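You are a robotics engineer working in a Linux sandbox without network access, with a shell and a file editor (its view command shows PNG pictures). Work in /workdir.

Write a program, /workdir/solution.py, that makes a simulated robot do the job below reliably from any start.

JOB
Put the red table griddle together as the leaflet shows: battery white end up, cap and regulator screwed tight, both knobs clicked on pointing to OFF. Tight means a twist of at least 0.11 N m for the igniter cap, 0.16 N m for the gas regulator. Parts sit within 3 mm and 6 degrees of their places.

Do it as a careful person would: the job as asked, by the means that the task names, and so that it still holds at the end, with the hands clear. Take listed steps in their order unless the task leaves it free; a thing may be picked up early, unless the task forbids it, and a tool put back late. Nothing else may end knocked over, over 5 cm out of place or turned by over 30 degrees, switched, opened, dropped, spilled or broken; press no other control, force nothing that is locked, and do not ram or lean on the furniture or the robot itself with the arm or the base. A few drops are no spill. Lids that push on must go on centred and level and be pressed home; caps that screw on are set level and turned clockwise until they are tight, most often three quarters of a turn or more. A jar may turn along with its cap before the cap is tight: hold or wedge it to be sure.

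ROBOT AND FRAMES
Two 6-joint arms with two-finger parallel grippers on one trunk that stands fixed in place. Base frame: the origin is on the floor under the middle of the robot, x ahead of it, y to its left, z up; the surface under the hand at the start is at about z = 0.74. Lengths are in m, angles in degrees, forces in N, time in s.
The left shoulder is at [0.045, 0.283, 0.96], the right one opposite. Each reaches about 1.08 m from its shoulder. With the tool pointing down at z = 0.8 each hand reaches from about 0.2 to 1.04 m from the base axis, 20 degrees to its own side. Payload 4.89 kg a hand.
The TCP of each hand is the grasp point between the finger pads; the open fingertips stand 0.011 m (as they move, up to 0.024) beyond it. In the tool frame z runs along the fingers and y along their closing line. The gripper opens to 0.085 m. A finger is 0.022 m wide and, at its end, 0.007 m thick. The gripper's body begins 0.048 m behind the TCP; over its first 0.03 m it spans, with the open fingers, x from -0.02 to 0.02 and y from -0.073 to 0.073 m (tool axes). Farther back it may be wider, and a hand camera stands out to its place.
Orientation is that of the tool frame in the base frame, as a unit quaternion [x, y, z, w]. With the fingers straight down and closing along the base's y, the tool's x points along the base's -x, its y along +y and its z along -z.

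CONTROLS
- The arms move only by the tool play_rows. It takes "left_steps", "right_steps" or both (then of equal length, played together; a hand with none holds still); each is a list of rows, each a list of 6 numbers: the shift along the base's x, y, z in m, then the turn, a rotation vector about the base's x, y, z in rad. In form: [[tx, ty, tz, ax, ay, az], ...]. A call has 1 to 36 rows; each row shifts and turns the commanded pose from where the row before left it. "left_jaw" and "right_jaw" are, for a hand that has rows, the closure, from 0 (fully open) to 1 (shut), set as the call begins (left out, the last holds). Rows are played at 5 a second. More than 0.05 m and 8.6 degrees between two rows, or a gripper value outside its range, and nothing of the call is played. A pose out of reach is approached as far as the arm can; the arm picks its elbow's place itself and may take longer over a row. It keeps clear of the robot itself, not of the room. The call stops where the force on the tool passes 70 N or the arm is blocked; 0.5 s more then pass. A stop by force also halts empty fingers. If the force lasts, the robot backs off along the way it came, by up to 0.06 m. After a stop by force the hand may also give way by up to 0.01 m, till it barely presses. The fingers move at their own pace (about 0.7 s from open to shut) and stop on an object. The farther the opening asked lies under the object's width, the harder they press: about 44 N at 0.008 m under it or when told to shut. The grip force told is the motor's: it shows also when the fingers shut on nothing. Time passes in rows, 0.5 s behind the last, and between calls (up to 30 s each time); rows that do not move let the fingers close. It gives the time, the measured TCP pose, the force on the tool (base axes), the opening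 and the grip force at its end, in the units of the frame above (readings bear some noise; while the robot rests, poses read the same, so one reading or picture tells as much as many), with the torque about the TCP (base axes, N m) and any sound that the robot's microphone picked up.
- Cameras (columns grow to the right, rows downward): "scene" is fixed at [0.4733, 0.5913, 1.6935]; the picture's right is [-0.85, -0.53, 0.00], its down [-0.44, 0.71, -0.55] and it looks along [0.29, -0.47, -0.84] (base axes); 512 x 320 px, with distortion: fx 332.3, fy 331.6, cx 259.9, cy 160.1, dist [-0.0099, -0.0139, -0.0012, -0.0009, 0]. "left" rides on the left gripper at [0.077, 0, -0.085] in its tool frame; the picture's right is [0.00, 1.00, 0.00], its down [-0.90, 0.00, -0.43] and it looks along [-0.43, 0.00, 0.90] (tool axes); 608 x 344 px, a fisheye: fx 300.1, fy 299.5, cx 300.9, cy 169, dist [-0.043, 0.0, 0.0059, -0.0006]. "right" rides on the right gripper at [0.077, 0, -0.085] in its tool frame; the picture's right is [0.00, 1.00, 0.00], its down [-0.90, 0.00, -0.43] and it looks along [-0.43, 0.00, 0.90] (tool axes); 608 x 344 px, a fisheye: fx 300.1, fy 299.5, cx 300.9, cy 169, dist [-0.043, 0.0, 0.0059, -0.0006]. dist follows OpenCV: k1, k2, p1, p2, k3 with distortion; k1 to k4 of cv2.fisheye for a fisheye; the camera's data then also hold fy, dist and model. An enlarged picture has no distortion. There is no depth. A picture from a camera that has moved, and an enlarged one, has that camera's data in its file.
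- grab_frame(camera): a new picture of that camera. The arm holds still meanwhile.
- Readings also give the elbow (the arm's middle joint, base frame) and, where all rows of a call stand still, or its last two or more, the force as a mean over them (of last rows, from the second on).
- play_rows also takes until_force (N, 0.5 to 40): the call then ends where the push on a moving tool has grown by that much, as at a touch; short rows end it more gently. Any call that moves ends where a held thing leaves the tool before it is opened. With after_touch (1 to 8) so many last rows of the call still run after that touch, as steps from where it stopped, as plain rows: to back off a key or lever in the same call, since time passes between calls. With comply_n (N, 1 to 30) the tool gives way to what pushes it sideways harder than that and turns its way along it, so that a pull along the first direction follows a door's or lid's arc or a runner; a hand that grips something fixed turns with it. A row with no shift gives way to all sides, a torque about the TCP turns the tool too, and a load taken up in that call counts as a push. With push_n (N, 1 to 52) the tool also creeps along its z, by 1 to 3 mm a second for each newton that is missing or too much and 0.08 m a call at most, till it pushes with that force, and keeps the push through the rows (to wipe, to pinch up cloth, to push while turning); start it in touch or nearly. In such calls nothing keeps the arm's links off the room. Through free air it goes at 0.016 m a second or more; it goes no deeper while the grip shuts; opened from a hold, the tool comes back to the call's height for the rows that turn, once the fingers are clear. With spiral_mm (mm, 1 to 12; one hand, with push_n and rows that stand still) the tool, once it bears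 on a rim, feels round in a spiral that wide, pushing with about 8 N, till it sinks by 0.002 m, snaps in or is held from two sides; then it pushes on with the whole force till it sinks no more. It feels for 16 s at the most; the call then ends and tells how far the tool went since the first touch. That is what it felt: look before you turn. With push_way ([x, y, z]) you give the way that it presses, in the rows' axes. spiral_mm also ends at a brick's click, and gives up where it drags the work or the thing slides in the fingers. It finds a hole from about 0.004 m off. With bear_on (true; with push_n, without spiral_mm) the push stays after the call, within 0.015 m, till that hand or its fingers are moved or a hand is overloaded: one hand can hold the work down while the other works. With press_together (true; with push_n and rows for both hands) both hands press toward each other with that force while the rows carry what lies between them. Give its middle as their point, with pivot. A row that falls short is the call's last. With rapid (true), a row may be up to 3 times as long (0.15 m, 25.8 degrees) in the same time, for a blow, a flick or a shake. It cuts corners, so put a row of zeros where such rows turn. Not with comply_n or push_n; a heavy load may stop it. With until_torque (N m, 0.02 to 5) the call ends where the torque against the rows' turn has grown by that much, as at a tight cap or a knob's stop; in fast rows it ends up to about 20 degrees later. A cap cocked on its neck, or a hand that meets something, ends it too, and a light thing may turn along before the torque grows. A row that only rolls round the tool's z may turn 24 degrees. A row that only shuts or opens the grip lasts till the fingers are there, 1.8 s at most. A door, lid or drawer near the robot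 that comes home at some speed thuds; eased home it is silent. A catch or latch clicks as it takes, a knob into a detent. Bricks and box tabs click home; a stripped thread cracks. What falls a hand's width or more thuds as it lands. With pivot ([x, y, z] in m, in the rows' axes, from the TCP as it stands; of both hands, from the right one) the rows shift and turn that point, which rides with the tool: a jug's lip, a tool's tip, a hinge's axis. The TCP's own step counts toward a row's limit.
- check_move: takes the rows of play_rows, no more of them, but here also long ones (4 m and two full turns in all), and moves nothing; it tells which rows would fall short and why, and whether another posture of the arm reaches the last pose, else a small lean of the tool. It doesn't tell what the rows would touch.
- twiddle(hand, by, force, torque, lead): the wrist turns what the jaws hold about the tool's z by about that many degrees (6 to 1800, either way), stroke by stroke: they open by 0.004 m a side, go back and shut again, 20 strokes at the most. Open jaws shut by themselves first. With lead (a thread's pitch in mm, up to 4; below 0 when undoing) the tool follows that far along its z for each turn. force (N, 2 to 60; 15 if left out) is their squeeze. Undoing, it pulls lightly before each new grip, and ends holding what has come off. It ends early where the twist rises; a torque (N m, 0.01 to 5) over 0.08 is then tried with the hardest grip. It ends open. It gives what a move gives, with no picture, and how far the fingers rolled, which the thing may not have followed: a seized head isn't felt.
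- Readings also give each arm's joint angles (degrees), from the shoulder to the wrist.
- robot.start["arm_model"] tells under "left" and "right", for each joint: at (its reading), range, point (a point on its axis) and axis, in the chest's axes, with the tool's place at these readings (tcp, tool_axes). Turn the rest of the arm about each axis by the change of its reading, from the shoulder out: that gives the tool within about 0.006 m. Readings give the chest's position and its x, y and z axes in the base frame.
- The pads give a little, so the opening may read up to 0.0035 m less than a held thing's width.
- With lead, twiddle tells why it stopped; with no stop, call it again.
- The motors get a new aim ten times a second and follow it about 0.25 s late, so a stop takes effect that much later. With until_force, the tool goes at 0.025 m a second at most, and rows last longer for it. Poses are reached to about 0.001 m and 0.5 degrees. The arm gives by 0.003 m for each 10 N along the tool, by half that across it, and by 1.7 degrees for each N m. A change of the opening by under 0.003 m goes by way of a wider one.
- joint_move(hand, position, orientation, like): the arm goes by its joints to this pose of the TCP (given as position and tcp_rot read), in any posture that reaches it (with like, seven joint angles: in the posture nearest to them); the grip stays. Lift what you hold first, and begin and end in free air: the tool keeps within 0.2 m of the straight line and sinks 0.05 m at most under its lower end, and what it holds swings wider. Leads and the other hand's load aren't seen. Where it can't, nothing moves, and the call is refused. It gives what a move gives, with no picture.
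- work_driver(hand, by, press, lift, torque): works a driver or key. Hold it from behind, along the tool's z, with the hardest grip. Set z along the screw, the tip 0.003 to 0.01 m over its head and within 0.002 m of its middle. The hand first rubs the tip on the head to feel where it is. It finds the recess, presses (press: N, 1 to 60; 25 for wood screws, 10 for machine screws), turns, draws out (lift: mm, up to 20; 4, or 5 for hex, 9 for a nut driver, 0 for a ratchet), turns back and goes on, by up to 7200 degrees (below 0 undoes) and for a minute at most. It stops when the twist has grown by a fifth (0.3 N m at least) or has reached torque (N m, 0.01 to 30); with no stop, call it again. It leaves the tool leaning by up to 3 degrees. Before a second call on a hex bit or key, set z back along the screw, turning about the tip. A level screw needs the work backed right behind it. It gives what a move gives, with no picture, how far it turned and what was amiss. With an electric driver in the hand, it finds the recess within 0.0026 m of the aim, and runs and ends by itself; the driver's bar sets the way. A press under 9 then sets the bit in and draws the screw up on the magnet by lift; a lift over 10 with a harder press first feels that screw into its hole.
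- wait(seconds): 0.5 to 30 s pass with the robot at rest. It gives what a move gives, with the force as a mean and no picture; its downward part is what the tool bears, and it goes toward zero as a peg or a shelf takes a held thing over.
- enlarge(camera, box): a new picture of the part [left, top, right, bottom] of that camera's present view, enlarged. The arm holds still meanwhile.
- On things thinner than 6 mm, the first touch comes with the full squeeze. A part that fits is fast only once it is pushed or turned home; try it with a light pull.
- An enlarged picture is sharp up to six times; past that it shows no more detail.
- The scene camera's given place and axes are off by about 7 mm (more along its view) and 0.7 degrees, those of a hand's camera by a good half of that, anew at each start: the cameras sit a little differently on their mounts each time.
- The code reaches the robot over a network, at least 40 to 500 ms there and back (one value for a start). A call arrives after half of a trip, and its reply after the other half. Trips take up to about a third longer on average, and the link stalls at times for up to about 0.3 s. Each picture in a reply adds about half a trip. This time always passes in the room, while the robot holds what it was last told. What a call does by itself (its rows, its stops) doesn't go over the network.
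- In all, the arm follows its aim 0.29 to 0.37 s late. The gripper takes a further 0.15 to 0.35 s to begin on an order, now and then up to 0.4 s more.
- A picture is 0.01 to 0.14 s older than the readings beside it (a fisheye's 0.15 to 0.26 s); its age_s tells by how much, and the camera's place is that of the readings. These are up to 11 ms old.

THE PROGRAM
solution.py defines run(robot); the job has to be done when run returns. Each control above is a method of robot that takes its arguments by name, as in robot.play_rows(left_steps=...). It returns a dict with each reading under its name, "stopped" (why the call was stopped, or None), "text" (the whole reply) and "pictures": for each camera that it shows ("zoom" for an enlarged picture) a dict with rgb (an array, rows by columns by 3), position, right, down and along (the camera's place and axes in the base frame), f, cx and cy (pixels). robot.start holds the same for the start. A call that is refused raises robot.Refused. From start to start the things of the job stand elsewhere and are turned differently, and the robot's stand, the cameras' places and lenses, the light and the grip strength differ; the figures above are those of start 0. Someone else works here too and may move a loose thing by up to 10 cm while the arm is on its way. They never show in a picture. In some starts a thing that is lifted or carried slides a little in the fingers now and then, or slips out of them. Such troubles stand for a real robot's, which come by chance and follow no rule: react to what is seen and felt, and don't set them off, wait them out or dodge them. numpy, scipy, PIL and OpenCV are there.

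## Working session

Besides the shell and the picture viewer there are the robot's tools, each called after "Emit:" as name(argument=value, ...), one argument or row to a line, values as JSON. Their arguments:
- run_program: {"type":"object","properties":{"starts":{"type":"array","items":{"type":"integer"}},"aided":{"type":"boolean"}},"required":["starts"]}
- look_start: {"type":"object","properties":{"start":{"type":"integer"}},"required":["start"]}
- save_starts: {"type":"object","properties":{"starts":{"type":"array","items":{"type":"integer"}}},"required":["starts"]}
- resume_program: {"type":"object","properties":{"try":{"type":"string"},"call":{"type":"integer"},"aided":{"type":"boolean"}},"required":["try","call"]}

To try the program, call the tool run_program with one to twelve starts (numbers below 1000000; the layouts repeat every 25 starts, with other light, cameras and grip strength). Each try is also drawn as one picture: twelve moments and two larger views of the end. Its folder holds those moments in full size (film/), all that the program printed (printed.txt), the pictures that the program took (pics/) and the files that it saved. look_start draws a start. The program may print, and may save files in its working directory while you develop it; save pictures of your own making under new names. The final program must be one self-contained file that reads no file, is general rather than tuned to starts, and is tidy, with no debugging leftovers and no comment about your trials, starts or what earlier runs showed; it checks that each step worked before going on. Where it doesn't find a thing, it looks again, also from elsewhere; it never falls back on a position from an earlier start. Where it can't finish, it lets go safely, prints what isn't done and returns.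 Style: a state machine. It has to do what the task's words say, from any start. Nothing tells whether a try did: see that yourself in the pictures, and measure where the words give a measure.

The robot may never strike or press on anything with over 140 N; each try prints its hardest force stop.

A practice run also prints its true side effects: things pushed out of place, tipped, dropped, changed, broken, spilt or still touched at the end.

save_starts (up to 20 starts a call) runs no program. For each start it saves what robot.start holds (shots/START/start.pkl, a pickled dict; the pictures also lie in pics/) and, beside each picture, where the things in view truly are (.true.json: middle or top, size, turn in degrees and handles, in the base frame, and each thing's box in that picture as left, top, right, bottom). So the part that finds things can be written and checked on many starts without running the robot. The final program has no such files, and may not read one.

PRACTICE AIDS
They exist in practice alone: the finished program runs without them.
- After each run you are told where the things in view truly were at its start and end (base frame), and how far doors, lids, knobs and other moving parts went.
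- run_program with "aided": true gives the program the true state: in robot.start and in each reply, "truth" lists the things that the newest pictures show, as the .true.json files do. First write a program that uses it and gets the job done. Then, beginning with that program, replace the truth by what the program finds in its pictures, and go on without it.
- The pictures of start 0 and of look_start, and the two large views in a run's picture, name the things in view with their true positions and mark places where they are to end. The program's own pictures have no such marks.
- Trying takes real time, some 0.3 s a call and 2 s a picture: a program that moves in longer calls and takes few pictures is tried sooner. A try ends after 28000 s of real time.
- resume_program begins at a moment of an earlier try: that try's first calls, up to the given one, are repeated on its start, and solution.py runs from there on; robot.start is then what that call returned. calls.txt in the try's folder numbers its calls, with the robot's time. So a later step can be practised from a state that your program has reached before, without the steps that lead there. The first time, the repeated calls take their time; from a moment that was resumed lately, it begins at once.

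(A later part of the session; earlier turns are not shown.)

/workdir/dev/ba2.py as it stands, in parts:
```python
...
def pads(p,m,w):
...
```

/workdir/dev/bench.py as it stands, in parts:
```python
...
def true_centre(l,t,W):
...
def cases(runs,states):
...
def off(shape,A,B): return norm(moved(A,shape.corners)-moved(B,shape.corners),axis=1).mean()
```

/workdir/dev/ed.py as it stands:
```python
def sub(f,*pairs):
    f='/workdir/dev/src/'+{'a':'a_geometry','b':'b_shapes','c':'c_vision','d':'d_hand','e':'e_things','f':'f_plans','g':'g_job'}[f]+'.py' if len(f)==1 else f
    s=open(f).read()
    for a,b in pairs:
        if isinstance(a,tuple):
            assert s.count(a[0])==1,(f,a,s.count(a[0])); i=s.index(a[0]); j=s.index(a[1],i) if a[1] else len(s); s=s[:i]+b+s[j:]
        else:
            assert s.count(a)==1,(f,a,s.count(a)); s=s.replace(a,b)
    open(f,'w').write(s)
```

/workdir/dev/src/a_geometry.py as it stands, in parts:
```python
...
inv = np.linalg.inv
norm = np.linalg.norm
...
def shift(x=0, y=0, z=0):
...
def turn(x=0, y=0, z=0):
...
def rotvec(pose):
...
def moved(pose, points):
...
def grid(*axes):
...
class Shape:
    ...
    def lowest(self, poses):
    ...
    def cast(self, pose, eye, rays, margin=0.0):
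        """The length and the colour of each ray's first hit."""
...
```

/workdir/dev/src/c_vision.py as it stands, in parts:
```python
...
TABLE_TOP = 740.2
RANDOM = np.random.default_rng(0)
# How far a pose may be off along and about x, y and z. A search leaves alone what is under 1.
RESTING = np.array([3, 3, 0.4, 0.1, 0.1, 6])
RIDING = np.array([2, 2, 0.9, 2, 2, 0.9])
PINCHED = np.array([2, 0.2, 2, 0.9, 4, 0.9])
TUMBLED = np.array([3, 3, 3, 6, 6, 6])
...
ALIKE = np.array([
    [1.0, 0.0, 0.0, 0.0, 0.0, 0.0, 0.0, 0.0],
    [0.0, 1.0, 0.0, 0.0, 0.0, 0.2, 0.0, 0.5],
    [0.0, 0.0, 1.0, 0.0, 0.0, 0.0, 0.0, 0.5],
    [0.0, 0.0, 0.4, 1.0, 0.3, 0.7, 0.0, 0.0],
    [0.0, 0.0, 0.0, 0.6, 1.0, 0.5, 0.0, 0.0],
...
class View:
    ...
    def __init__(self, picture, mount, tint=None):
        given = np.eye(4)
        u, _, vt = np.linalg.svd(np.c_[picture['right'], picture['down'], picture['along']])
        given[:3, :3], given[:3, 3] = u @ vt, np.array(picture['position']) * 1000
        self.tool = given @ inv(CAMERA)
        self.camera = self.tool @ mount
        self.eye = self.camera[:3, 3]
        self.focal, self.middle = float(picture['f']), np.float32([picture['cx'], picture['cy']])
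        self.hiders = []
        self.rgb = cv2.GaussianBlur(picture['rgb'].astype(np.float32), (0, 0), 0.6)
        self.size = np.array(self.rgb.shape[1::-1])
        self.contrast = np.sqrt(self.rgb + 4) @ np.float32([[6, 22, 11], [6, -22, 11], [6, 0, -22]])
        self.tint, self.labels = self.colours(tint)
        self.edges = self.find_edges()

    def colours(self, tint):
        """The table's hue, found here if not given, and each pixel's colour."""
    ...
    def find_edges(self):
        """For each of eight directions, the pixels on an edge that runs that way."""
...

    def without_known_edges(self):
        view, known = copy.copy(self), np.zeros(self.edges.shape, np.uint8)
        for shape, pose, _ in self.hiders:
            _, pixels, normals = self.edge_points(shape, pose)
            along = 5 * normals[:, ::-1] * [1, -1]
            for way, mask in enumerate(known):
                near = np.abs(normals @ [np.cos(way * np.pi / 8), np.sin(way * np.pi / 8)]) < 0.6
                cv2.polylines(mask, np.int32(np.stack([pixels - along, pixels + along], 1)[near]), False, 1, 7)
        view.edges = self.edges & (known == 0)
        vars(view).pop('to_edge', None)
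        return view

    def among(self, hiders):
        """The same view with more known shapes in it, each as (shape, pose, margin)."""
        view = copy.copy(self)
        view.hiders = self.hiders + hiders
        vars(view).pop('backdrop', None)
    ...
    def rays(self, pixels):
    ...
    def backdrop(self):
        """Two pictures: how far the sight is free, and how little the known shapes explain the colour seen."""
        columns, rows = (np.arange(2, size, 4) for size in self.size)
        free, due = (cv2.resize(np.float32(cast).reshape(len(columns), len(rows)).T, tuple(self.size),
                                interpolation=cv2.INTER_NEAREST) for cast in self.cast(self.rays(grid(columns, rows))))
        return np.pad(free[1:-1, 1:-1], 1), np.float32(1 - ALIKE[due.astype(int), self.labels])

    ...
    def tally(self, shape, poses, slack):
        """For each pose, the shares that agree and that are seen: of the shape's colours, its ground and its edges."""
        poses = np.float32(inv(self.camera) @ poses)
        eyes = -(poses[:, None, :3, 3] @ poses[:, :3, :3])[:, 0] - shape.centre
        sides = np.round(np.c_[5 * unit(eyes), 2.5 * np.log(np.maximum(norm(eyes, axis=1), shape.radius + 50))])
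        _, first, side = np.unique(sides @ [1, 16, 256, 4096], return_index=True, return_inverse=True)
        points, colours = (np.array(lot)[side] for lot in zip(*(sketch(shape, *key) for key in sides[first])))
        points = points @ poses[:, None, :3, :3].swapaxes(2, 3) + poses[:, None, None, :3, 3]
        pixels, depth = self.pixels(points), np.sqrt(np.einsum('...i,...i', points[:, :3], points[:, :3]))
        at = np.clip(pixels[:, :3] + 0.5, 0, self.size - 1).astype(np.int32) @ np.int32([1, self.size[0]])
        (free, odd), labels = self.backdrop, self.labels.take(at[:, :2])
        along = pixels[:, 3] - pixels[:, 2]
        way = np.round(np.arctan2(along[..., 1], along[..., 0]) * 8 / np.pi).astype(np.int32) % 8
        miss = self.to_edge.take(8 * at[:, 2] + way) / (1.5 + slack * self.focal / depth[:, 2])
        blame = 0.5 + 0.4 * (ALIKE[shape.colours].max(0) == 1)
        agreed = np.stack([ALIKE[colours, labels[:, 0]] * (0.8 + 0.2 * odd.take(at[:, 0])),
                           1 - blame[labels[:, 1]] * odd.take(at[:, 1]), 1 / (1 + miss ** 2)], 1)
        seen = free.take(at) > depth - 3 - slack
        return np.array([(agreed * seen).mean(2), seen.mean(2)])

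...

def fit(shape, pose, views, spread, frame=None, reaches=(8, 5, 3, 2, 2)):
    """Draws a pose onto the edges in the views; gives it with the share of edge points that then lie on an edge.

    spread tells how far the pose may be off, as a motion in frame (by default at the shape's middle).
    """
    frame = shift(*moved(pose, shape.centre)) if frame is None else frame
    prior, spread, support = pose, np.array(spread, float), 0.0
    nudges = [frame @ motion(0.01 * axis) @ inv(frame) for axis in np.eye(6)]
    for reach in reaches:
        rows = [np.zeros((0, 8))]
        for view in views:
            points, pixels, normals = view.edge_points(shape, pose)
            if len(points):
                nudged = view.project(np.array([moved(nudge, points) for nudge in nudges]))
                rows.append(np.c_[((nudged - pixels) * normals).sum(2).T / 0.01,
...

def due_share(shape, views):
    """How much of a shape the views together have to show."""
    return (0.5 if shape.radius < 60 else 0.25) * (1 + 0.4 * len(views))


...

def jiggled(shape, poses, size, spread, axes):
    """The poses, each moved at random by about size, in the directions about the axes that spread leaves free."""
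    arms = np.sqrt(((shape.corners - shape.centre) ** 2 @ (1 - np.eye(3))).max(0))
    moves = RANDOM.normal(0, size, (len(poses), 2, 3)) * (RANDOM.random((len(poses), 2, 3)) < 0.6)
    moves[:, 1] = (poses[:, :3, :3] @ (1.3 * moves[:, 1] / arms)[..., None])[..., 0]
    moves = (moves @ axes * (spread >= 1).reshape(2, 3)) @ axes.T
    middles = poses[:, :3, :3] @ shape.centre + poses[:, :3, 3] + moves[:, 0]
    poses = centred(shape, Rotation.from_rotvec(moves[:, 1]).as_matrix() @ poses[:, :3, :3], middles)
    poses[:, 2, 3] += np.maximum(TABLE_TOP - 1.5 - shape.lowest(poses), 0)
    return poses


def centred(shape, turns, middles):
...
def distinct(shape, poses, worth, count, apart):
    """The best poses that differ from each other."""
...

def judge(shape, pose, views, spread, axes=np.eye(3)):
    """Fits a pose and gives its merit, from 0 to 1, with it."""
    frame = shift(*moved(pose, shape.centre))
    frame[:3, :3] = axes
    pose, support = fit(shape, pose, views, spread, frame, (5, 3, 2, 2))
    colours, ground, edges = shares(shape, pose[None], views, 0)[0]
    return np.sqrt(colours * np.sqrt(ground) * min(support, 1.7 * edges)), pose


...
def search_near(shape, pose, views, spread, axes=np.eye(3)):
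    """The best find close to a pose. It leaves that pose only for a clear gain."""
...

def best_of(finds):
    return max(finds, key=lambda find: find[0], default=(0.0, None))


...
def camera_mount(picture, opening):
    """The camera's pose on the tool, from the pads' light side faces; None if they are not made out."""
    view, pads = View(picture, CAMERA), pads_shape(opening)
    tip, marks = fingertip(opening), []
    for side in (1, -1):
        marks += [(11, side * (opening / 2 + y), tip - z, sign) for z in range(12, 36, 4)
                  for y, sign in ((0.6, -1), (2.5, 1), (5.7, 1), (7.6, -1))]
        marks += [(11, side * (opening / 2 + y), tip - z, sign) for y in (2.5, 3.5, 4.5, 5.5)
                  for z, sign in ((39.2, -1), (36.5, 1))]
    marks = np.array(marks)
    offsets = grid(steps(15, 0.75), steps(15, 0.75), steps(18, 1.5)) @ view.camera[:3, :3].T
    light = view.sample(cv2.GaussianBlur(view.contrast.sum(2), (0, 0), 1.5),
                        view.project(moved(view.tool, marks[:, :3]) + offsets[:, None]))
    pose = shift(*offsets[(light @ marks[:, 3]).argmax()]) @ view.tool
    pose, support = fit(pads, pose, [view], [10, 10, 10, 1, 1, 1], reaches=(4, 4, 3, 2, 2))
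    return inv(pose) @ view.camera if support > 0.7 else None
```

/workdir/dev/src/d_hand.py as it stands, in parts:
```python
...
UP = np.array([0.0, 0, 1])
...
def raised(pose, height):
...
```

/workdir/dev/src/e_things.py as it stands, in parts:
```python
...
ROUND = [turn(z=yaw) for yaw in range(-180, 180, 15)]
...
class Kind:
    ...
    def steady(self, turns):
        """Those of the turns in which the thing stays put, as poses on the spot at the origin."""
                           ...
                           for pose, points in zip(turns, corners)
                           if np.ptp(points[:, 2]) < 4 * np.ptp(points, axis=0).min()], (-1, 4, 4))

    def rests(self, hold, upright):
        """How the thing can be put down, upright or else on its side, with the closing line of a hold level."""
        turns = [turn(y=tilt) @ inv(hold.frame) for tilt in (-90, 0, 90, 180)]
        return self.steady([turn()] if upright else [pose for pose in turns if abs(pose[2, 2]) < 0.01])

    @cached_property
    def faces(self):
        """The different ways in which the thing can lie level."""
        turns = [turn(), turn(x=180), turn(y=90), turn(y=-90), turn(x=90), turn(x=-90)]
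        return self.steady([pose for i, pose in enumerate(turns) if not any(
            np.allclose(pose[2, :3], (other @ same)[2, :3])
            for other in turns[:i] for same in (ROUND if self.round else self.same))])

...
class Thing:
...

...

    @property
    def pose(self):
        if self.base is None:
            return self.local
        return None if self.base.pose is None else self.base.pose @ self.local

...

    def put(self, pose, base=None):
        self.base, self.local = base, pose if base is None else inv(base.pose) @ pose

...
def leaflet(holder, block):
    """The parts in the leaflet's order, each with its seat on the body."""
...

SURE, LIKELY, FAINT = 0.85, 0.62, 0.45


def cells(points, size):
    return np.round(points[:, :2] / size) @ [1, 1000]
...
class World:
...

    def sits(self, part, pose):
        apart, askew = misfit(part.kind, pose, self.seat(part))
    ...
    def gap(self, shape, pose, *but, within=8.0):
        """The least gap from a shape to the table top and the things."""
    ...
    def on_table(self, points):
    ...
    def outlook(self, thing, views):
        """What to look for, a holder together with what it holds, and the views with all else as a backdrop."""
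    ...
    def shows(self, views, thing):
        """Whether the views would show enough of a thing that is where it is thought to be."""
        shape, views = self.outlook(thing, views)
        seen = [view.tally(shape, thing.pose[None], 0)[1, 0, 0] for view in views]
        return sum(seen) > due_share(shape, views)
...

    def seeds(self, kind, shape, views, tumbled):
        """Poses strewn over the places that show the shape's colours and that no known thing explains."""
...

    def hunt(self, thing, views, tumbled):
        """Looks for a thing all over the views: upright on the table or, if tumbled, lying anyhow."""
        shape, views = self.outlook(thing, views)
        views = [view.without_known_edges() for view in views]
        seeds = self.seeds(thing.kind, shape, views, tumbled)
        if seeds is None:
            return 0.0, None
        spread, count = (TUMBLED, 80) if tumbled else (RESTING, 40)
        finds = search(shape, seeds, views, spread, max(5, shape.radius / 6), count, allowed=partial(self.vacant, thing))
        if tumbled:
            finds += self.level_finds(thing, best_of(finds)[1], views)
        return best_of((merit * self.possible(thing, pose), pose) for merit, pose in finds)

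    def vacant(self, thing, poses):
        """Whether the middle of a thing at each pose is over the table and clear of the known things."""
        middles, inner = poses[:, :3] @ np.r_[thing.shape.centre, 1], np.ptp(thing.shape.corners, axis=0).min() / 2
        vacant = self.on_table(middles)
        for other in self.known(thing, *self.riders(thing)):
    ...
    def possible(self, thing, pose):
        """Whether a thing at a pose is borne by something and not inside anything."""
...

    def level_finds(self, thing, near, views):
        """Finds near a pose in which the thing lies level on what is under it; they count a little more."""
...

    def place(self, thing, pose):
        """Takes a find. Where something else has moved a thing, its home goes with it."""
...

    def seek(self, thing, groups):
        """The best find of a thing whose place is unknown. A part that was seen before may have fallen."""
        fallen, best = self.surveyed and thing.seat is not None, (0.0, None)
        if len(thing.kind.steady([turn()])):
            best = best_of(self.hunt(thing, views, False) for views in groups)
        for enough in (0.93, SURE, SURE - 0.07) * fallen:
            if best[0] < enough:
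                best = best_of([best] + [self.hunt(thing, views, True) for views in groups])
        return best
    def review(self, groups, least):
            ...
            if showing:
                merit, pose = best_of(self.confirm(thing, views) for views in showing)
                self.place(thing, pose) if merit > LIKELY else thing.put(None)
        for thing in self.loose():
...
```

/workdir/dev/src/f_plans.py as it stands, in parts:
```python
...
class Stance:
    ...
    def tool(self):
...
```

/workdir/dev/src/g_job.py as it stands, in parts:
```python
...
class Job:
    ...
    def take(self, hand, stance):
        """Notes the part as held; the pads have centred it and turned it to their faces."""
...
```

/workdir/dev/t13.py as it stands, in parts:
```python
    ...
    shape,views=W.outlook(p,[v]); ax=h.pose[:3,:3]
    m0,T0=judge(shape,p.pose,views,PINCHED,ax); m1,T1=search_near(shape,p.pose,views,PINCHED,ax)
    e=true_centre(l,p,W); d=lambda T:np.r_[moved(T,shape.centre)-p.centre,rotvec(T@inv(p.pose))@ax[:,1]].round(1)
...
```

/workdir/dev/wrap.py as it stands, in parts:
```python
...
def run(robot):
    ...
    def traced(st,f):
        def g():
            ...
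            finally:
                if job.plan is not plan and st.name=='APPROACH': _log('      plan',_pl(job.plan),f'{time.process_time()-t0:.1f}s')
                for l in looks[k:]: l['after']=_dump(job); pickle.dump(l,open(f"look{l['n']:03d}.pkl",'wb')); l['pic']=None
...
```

```bash
cd /workdir/dev; cp -r src src_v2; python - <<'EOF'
from ed import sub
sub('c',
(("def due_share(shape, views):","def jiggled("),""),
(("def judge(shape, pose","def best_of("),'''class Match:
    """Matches a shape with views. spread tells how far a pose may be off, along and about the axes."""

    def __init__(self, shape, views, spread, axes=np.eye(3)):
        self.shape, self.views, self.spread, self.axes = shape, views, spread, axes
        self.due = (0.5 if shape.radius < 60 else 0.25) * (1 + 0.4 * len(views))    # the share that has to be seen

    def tally(self, poses, slack):
        return np.concatenate([sum(view.tally(self.shape, lot, slack) for view in self.views)
                               for lot in np.array_split(poses, len(poses) // 1000 + 1)], 1)

    def shares(self, poses, slack):
        """What agrees, of what is seen. Too little seen counts against a pose."""
        agreed, seen = self.tally(poses, slack)
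        return np.maximum(agreed, 0) / np.maximum(seen, self.due)

    def merits(self, poses, slack):
        return (self.shares(poses, slack) ** [0.5, 0.25, 0.5]).prod(1)

    def judge(self, pose):
        """Fits a pose and gives its merit, from 0 to 1, with it."""
        frame = shift(*moved(pose, self.shape.centre))
        frame[:3, :3] = self.axes
        pose, support = fit(self.shape, pose, self.views, self.spread, frame)
        colours, ground, edges = self.shares(pose[None], 0)[0]
        return np.sqrt(colours * np.sqrt(ground) * min(support, 1.7 * edges)), pose

    def search(self, seeds, size, count, allowed=lambda poses: 1):
        """Lets the best count of the seed poses climb to what the views show, in steps of about size at first."""
        poses, worth = seeds, self.merits(seeds, size / 2) * allowed(seeds)
        for step, count in zip(np.geomspace(size, 0.7, 9), np.geomspace(count, 2 + count / 20, 9).round()):
            poses = distinct(self.shape, poses, worth, count, max(step, 3))
            for _ in range(3 if self.spread is TUMBLED else 1):
                tried = jiggled(self.shape, np.repeat(poses, 40, 0), step, self.spread, self.axes)
                tried[::40] = poses
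                worth = (self.merits(tried, step / 2) * allowed(tried)).reshape(-1, 40)
                poses, worth = tried[worth.argmax(1) + 40 * np.arange(len(poses))], worth.max(1)
        return [self.judge(pose) for pose in poses]

    def near(self, pose):
        """The best find close to a pose, of which little may be in view. It leaves that pose only for a clear gain."""
        self.due = np.clip(0.85 * self.tally(pose[None], 0)[1, 0], self.due / 5, self.due)
        size, here = max(3, self.shape.radius / 25), self.judge(pose)
        if here[0] > SURE:
            return here
        seeds = jiggled(self.shape, np.repeat(pose[None], 600, 0), 2 * size, self.spread, self.axes)
        there = best_of(self.search(seeds, size, 8))
        return there if there[0] > here[0] + 0.1 else here


'''),
("def fit(shape, pose, views, spread, frame=None, reaches=(8, 5, 3, 2, 2)):","def fit(shape, pose, views, spread, frame, reaches=(6, 4, 3, 2, 2)):"),
("as a motion in frame (by default at the shape's middle).","as a motion in frame."),
("    frame = shift(*moved(pose, shape.centre)) if frame is None else frame\n",""),
("[10, 10, 10, 1, 1, 1], reaches=(4, 4, 3, 2, 2))","[10, 10, 10, 1, 1, 1], shift(*moved(pose, pads.centre)), (4, 4, 3, 2, 2))"),
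("RANDOM = np.random.default_rng(0)\n","RANDOM = np.random.default_rng(0)\nSURE, LIKELY, FAINT = 0.85, 0.62, 0.45      # merits of a find\n"),
("""        self.edges = self.find_edges()
""","""        self.edges = self.find_edges()
        self.uncovered = np.zeros_like(self.labels)
"""),
(("    def without_known_edges(self):","        for shape, pose, _ in self.hiders:"),'''    def for_hunting(self, on_table):
        """The same view without the known shapes' edges and without what lies off the table."""
        view, known = copy.copy(self), np.zeros(self.edges.shape, np.uint8)
'''),
("""        vars(view).pop('to_edge', None)
        return view
""","""        vars(view).pop('to_edge', None)
        view.uncovered = cv2.dilate((self.edges & known).max(0), np.ones((7, 7)))
        (free, odd), rays = self.backdrop, self.rays(self.lattice())
        ground = self.eye + rays * ((TABLE_TOP - self.eye[2]) / np.minimum(rays[:, 2], -0.01))[:, None]
        view.backdrop = np.where((free < np.inf) | (self.as_picture(on_table(ground)) > 0), free, 0), odd
        return view
"""),
(("    @cached_property\n    def backdrop(self):","        return np.pad(free"),'''    def lattice(self):
        return grid(*(np.arange(2, size, 4) for size in self.size))

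    def as_picture(self, values):
        """A picture from one value for each pixel of the lattice."""
        coarse = np.float32(values).reshape(len(range(2, self.size[0], 4)), -1).T
        return cv2.resize(coarse, tuple(self.size), interpolation=cv2.INTER_NEAREST)

    @cached_property
    def backdrop(self):
        """Two pictures: how far the sight is free, and how little the known shapes explain the colour seen."""
        free, due = map(self.as_picture, self.cast(self.rays(self.lattice())))
'''),
("""        agreed = np.stack([ALIKE[colours, labels[:, 0]] * (0.8 + 0.2 * odd.take(at[:, 0])),
                           1 - blame[labels[:, 1]] * odd.take(at[:, 1]), 1 / (1 + miss ** 2)], 1)
""","""        alike = ALIKE[colours, labels[:, 0]] * (0.8 + 0.2 * odd.take(at[:, 0])) - 2.0 * self.uncovered.take(at[:, 0])
        agreed = np.stack([alike, 1 - blame[labels[:, 1]] * odd.take(at[:, 1]), 1 / (1 + miss ** 2)], 1)
"""))
sub('e',
("SURE, LIKELY, FAINT = 0.85, 0.62, 0.45\n\n\n",""),
("""    def put(self, pose, base=None):""","""    @property
    def fallen(self):
        return self.pose[2, 2] < 0.999 or self.pose[2, 3] > TABLE_TOP + 4

    def put(self, pose, base=None):"""),
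(("        shape, views = self.outlook(thing, views)\n        seen = [","    def seeds("),'''        match = Match(*self.outlook(thing, views), RESTING)
        return match.tally(thing.pose[None], 0)[1, 0, 0] > match.due

    def confirm(self, thing, views, spread=RESTING, axes=np.eye(3)):
        """Looks for a thing right where it is thought to be."""
        return Match(*self.outlook(thing, views), spread, axes).near(thing.pose)

'''),
(("    def hunt(self, thing","    def vacant("),'''    def hunt(self, thing, views, tumbled):
        """Looks for a thing, upright on the table or lying anyhow: all over the views, or round its pose if it has one."""
        shape, views = self.outlook(thing, views)
        views = [view.for_hunting(self.on_table) for view in views]
        if thing.pose is None:
            seeds, count = self.seeds(thing.kind, shape, views, tumbled), 80 if tumbled else 40
        else:
            seeds, count = jiggled(shape, np.repeat(thing.pose[None], 2000, 0), 5, TUMBLED, np.eye(3)), 15
        if seeds is None:
            return 0.0, None
        match = Match(shape, views, TUMBLED if tumbled else RESTING)
        finds = match.search(seeds, max(5, shape.radius / 6), count, partial(self.vacant, thing))
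        if tumbled:
            finds += self.level_finds(thing, best_of(finds)[1], views)
        return best_of((merit * self.possible(thing, pose), pose) for merit, pose in finds)

'''),
(("    def level_finds(self","    def place("),'''    def level_under(self, point, *but):
        """The height of what lies straight under a point."""
        depths = [thing.shape.cast(thing.pose, point, -UP[None])[0][0] for thing in self.known(*but)]
        return max([TABLE_TOP] + [point[2] - depth for depth in depths])

    def level_finds(self, thing, near, views):
        """Finds near a pose in which the thing lies level on what is under it; they count a little more."""
        shape, match, finds = thing.shape, Match(thing.shape, views, RESTING), []
        centre = moved(near, shape.centre)
        for face in thing.kind.faces:
            seeds = centred(shape, np.array([(turn(z=yaw) @ face)[:3, :3] for yaw in range(0, 360, 5)]), centre)
            pose = raised(seeds[match.merits(seeds, 4).argmax()], 10)
            for _ in range(4):
                pose = raised(pose, -self.gap(shape, pose, thing, within=20))
            levels = [shape.lowest(pose), self.level_under(centre + 5 * UP, thing)]
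            for level in levels[np.ptp(levels) < 1.5:]:
                seeds[:, 2, 3] += level - shape.lowest(seeds)
                tried = jiggled(shape, np.repeat(seeds, 15, 0), 4, RESTING, np.eye(3))
                finds += [(merit + 0.03, pose) for merit, pose in match.search(tried, 4, 8)]
        return finds

'''),
(("    def seek(self","        for enough in"),'''    def seek(self, thing, groups):
        """The best find of a thing whose place is unknown. A part that was seen before may have fallen."""
        fallen, best = self.surveyed and thing.seat is not None, (0.0, None)
        if len(thing.kind.steady([turn()])):
            best = best_of(self.hunt(thing, views, False) for views in groups)
        for slot in self.slots(thing.kind) * fallen:
            best = best_of([best] + [Match(*self.outlook(thing, views), RIDING).judge(slot) for views in groups])
'''),
("""    def sits(self, part, pose):""","""    def slots(self, kind):
        \"\"\"The empty places on the holders and the body into which a part of a kind fits.\"\"\"
        places = [(self.body, part.seat) for part in self.parts if part.kind is kind] + [
            (part.base, part.local) for part in leaflet(self.holder, self.block) if part.kind is kind and part.base]
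        poses = [base.pose @ local for base, local in places if base.pose is not None]
        return [pose for pose in poses if all(norm((thing.pose - pose)[:3, 3]) > 10 for thing in self.known()
                                              if thing.kind is kind)]

    def sits(self, part, pose):"""),
("""                merit, pose = best_of(self.confirm(thing, views) for views in showing)
""","""                anew = partial(self.hunt, tumbled=True) if thing.fallen else self.confirm
                merit, pose = best_of(anew(thing, views) for views in showing)
"""))
sub('/workdir/dev/t13.py',("m0,T0=judge(shape,p.pose,views,PINCHED,ax); m1,T1=search_near(shape,p.pose,views,PINCHED,ax)","M=Match(shape,views,PINCHED,ax); m1,T1=M.near(p.pose); m0,T0=M.judge(p.pose)"))
EOF
sed -i 's/levels\[np.ptp(levels) < 1.5:\]/levels[int(np.ptp(levels) < 1.5):]/' src/e_things.py
cat > t14.py <<'EOF'
"""all single-view confirms in nominal looks: list odd ones"""
from bench import *
import collections
S=collections.defaultdict(list)
for run,n,l,v,W,h,p in cases(sys.argv[1:],['AIM','APPROACH','GRASP','CHECK','SLIDE']):
    h.bias=v.tool@inv(h.reading); st=l['state']; todo=[]
    if p.pose is None: continue
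    if st=='AIM': todo=[(W.body,RESTING,None),(p,PINCHED,h.pose[:3,:3])]
    elif st=='CHECK': todo=[(W.body,RESTING,None),(p,RIDING,None)]
    elif st=='SLIDE': continue
    else: todo=([(p.base,RESTING,None)] if p.base and st=='APPROACH' else [])+[(p,RIDING if p.base else RESTING,None)]
    for t,sp,ax in todo:
        m,T=W.confirm(t,[v],sp,np.eye(3) if ax is None else ax); e=true_centre(l,t,W); d=moved(T,t.shape.centre)-t.centre
        S[st,t.kind.name.split()[-1]].append(m)
        if m<.62 or (e is not None and norm(d-e)>4.2) or off(t.shape,T,t.pose)>5 and t.kind.same is not ROUND: print(run[:3],run[9:],n,st,t.kind.name.split()[-1],f'{m:.2f}',d.round(1),round(norm(rotvec(T@inv(t.pose)))),'true',None if e is None else e.round(),flush=True)
        t.put(T,t.base)
print(' | '.join(f"{a[:4]} {b} {np.median(x):.2f}/{min(x):.2f}" for (a,b),x in sorted(S.items())))
EOF
export OMP_NUM_THREADS=1; (timeout 570 python t14.py 016_start{0,1,3,4} 022_start{0,1} > /tmp/a.txt 2>&1 & timeout 570 python t14.py 016_start{2,5,6,7} 022_start{2,3} > /tmp/b.txt 2>&1; wait); cat /tmp/a.txt /tmp/b.txt | sed 's/  */ /g'
```

```text
016 0 229 APPROACH cup 0.53 [-0.3 -0.1 -0. ] 1 true [-3. -3. -0.]
016 0 278 AIM body 0.31 [ 0.1 -0.3 0. ] 1 true [-1. -1. -0.]
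016 0 278 AIM plate 0.81 [ 0.2 -3.6 1.2] 2 true [-0. 1. -3.]
016 0 288 CHECK body 0.52 [-0.2 -0.6 0. ] 0 true [-0. 0. -0.]
016 1 178 APPROACH guard 0.94 [-4. -6.6 0. ] 0 true [-1. -0. 1.]
016 3 159 APPROACH guard 0.96 [-6.8 0.6 -0. ] 0 true [-2. -1. -0.]
016 3 164 AIM guard 0.92 [-0. 0.5 0.3] 1 true [ 1. -1. -4.]
016 3 217 CHECK guard 0.93 [ 2.8 2. -0. ] 5 true [-1. -0. 1.]
022 1 228 APPROACH guard 0.95 [-6. -7. -0.1] 4 true [-2. -1. 1.]
022 1 230 APPROACH guard 0.95 [-0. -0.1 0. ] 0 true [5. 7. 1.]
022 1 233 GRASP guard 0.90 [ 0.1 0.1 -0.1] 0 true [5. 7. 1.]
022 1 237 AIM guard 0.92 [ 0. 0. -0.4] 2 true [1. 7. 0.]
022 1 247 AIM guard 0.88 [-0.1 0. -0.2] 1 true [1. 7. 3.]
022 1 257 AIM guard 0.91 [-0. 0. -0.] 1 true [1. 9. 3.]
022 1 295 APPROACH guard 0.89 [ 6.3 -0.2 -0. ] 2 true [3. 0. 1.]
022 1 315 APPROACH guard 0.94 [-5.4 -7.3 0. ] 2 true [-1. -0. 1.]
022 1 318 GRASP guard 0.94 [ 0.3 0.1 -0.1] 0 true [4. 6. 1.]
022 1 327 APPROACH guard 0.86 [ 8.8 14.6 0. ] 9 true [6. 6. 0.]
AIM battery 0.85/0.83 | AIM body 0.86/0.31 | AIM cap 0.86/0.83 | AIM cup 0.80/0.63 | AIM guard 0.91/0.80 | AIM knob 0.86/0.78 | AIM plate 0.81/0.81 | AIM regulator 0.83/0.77 | AIM tube 0.79/0.75 | APPR battery 0.89/0.81 | APPR block 0.90/0.70 | APPR body 0.89/0.82 | APPR cap 0.97/0.96 | APPR cup 0.81/0.53 | APPR guard 0.98/0.86 | APPR holder 0.92/0.86 | APPR knob 0.89/0.83 | APPR plate 0.70/0.69 | APPR regulator 0.92/0.90 | APPR tube 0.92/0.87 | CHEC battery 0.88/0.87 | CHEC body 0.85/0.52 | CHEC cap 0.96/0.94 | CHEC guard 0.92/0.78 | CHEC knob 0.77/0.72 | CHEC plate 0.77/0.77 | CHEC regulator 0.94/0.91 | CHEC tube 0.81/0.78 | GRAS battery 0.89/0.88 | GRAS body 0.89/0.89 | GRAS cap 0.97/0.97 | GRAS cup 0.76/0.73 | GRAS guard 0.90/0.84 | GRAS knob 0.91/0.90 | GRAS regulator 0.88/0.88 | GRAS tube 0.89/0.84
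016 2 163 APPROACH block 0.93 [ 2.5 -12.1 -0.5] 1 true [ 1. -12. -0.]
016 2 247 AIM cup 0.77 [-6.3 -0.2 5.1] 17 true [-5. -0. 5.]
016 2 257 AIM body 0.61 [-0.2 0.3 -0.2] 0 true [ 3. 0. -0.]
016 2 257 AIM cup 0.81 [-7.8 -0.2 -4. ] 20 true [-4. -0. 2.]
016 2 266 AIM body 0.60 [ 0.1 0.2 -0. ] 0 true [ 3. -0. -0.]
016 2 266 AIM cup 0.74 [-8.1 -0.5 4.1] 22 true [-2. -0. -3.]
016 5 164 CHECK guard 0.92 [-3.6 16.6 -0. ] 8 true [-2. 1. 1.]
016 5 183 CHECK guard 0.89 [11.7 2.7 0. ] 13 true [-1. 1. 0.]
016 5 215 APPROACH cup 0.72 [-17.4 -5.6 -0.1] 1 true [-14. -6. -0.]
016 6 176 APPROACH guard 0.92 [-5.7 -4.4 -0.1] 6 true [-3. 1. 0.]
016 6 236 AIM body 0.29 [-0.6 -0.8 0. ] 0 true [-0. 0. 0.]
016 6 236 AIM plate 0.74 [-0.1 -0. 0.1] 0 true [ 1. 0. -6.]
016 6 244 CHECK body 0.55 [-0.2 -0.7 0. ] 0 true [0. 1. 0.]
016 7 174 APPROACH guard 0.94 [-7. -9.8 -0. ] 3 true [-4. 0. -0.]
016 7 191 CHECK guard 0.93 [-7.7 5.6 0. ] 7 true [-1. 1. 1.]
022 2 155 AIM knob 0.84 [-2.3 -0.7 -3.9] 12 true [ 2. -0. -7.]
022 2 201 APPROACH guard 0.92 [-6.5 -0.1 -0.1] 0 true [-4. -1. -0.]
022 2 204 GRASP guard 0.89 [-0.2 -0. -0.1] 0 true [ 2. 7. -0.]
022 2 207 AIM guard 0.93 [ 0. -0.6 0.2] 0 true [-0. 6. -1.]
022 2 215 AIM guard 0.89 [ -0.4 11.2 -10.5] 3 true [-1. 12. -2.]
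022 2 229 APPROACH block 0.85 [-5.4 -1. -0.2] 0 true [-5. -2. -0.]
022 2 229 APPROACH guard 0.91 [-4.8 -2.4 -0. ] 3 true [-3. -1. -0.]
022 2 232 GRASP guard 0.85 [ 0.1 0.1 -0.1] 1 true [ 3. 12. -0.]
022 3 76 AIM battery 0.82 [-0.2 -0.1 -0.5] 0 true [ 3. 2. -5.]
022 3 112 AIM cap 0.87 [0.1 0. 0.1] 0 true [ 2. 3. -4.]
022 3 136 APPROACH cap 0.73 [-6.4 -2.5 -0. ] 7 true [ 1. 1. -7.]
022 3 139 GRASP cap 0.64 [-8.2 -4.6 -0. ] 16 true [ 7. 4. -7.]
022 3 161 APPROACH cap 0.74 [-5. -4.4 0. ] 8 true [ 2. -1. -7.]
022 3 164 GRASP cap 0.66 [-7.5 -3.7 -0.1] 10 true [ 7. 3. -7.]
022 3 186 APPROACH cap 0.73 [-5.3 -4. -0. ] 5 true [ 2. -1. -7.]
022 3 189 GRASP cap 0.62 [-6.6 -5.7 -0. ] 6 true [ 7. 3. -7.]
022 3 211 APPROACH cap 0.70 [-5.1 -4.3 0. ] 7 true [ 2. -1. -7.]
022 3 214 GRASP cap 0.57 [-7.1 -7.3 -0. ] 20 true [ 7. 3. -7.]
AIM battery 0.85/0.82 | AIM body 0.85/0.29 | AIM cap 0.89/0.84 | AIM cup 0.75/0.71 | AIM guard 0.94/0.86 | AIM knob 0.83/0.73 | AIM plate 0.74/0.74 | AIM regulator 0.82/0.77 | AIM tube 0.80/0.74 | APPR battery 0.87/0.81 | APPR block 0.89/0.71 | APPR body 0.91/0.89 | APPR cap 0.96/0.70 | APPR cup 0.80/0.72 | APPR guard 0.98/0.91 | APPR holder 0.93/0.89 | APPR knob 0.87/0.83 | APPR plate 0.74/0.67 | APPR regulator 0.91/0.85 | APPR tube 0.92/0.86 | CHEC battery 0.88/0.86 | CHEC body 0.83/0.55 | CHEC cap 0.95/0.91 | CHEC guard 0.92/0.74 | CHEC knob 0.81/0.78 | CHEC plate 0.87/0.87 | CHEC regulator 0.95/0.94 | CHEC tube 0.81/0.76 | GRAS battery 0.93/0.92 | GRAS body 0.85/0.83 | GRAS cap 0.78/0.57 | GRAS guard 0.89/0.85 | GRAS knob 0.91/0.90 | GRAS regulator 0.84/0.84 | GRAS tube 0.92/0.89
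```

```bash
cd /workdir; wc -l dev/src/*.py dev/*.py; ls
```

```text
   208 dev/src/a_geometry.py
   113 dev/src/b_shapes.py
   368 dev/src/c_vision.py
   137 dev/src/d_hand.py
   383 dev/src/e_things.py
   150 dev/src/f_plans.py
   462 dev/src/g_job.py
    82 dev/ba.py
    24 dev/ba2.py
    11 dev/ba3.py
    88 dev/base.py
    12 dev/bench.py
    10 dev/build.py
    30 dev/chk.py
    22 dev/col.py
     5 dev/d12.py
    25 dev/drops.py
     9 dev/ed.py
    46 dev/exp.py
   388 dev/f_job_old.py
    12 dev/fit2.py
    39 dev/fitbody.py
    57 dev/fitparts.py
    99 dev/geo.py
    13 dev/lg.py
    26 dev/lib.py
    13 dev/mont.py
     6 dev/mr.py
    26 dev/mv.py
    12 dev/ortho.py
    11 dev/seats.py
    17 dev/t1.py
    11 dev/t10.py
    17 dev/t11.py
    27 dev/t12.py
     8 dev/t13.py
    17 dev/t14.py
     9 dev/t2.py
    12 dev/t3.py
    23 dev/t4.py
     9 dev/t5.py
    21 dev/t6.py
    20 dev/t7.py
    26 dev/t8.py
     8 dev/t9.py
    10 dev/top.py
    35 dev/tri.py
    42 dev/vl.py
   110 dev/wrap.py
   129 dev/wrap_old.py
    25 dev/x1.py
    15 dev/x2.py
  3478 total
dev
pics
runs
shots
solution.py
start0
```

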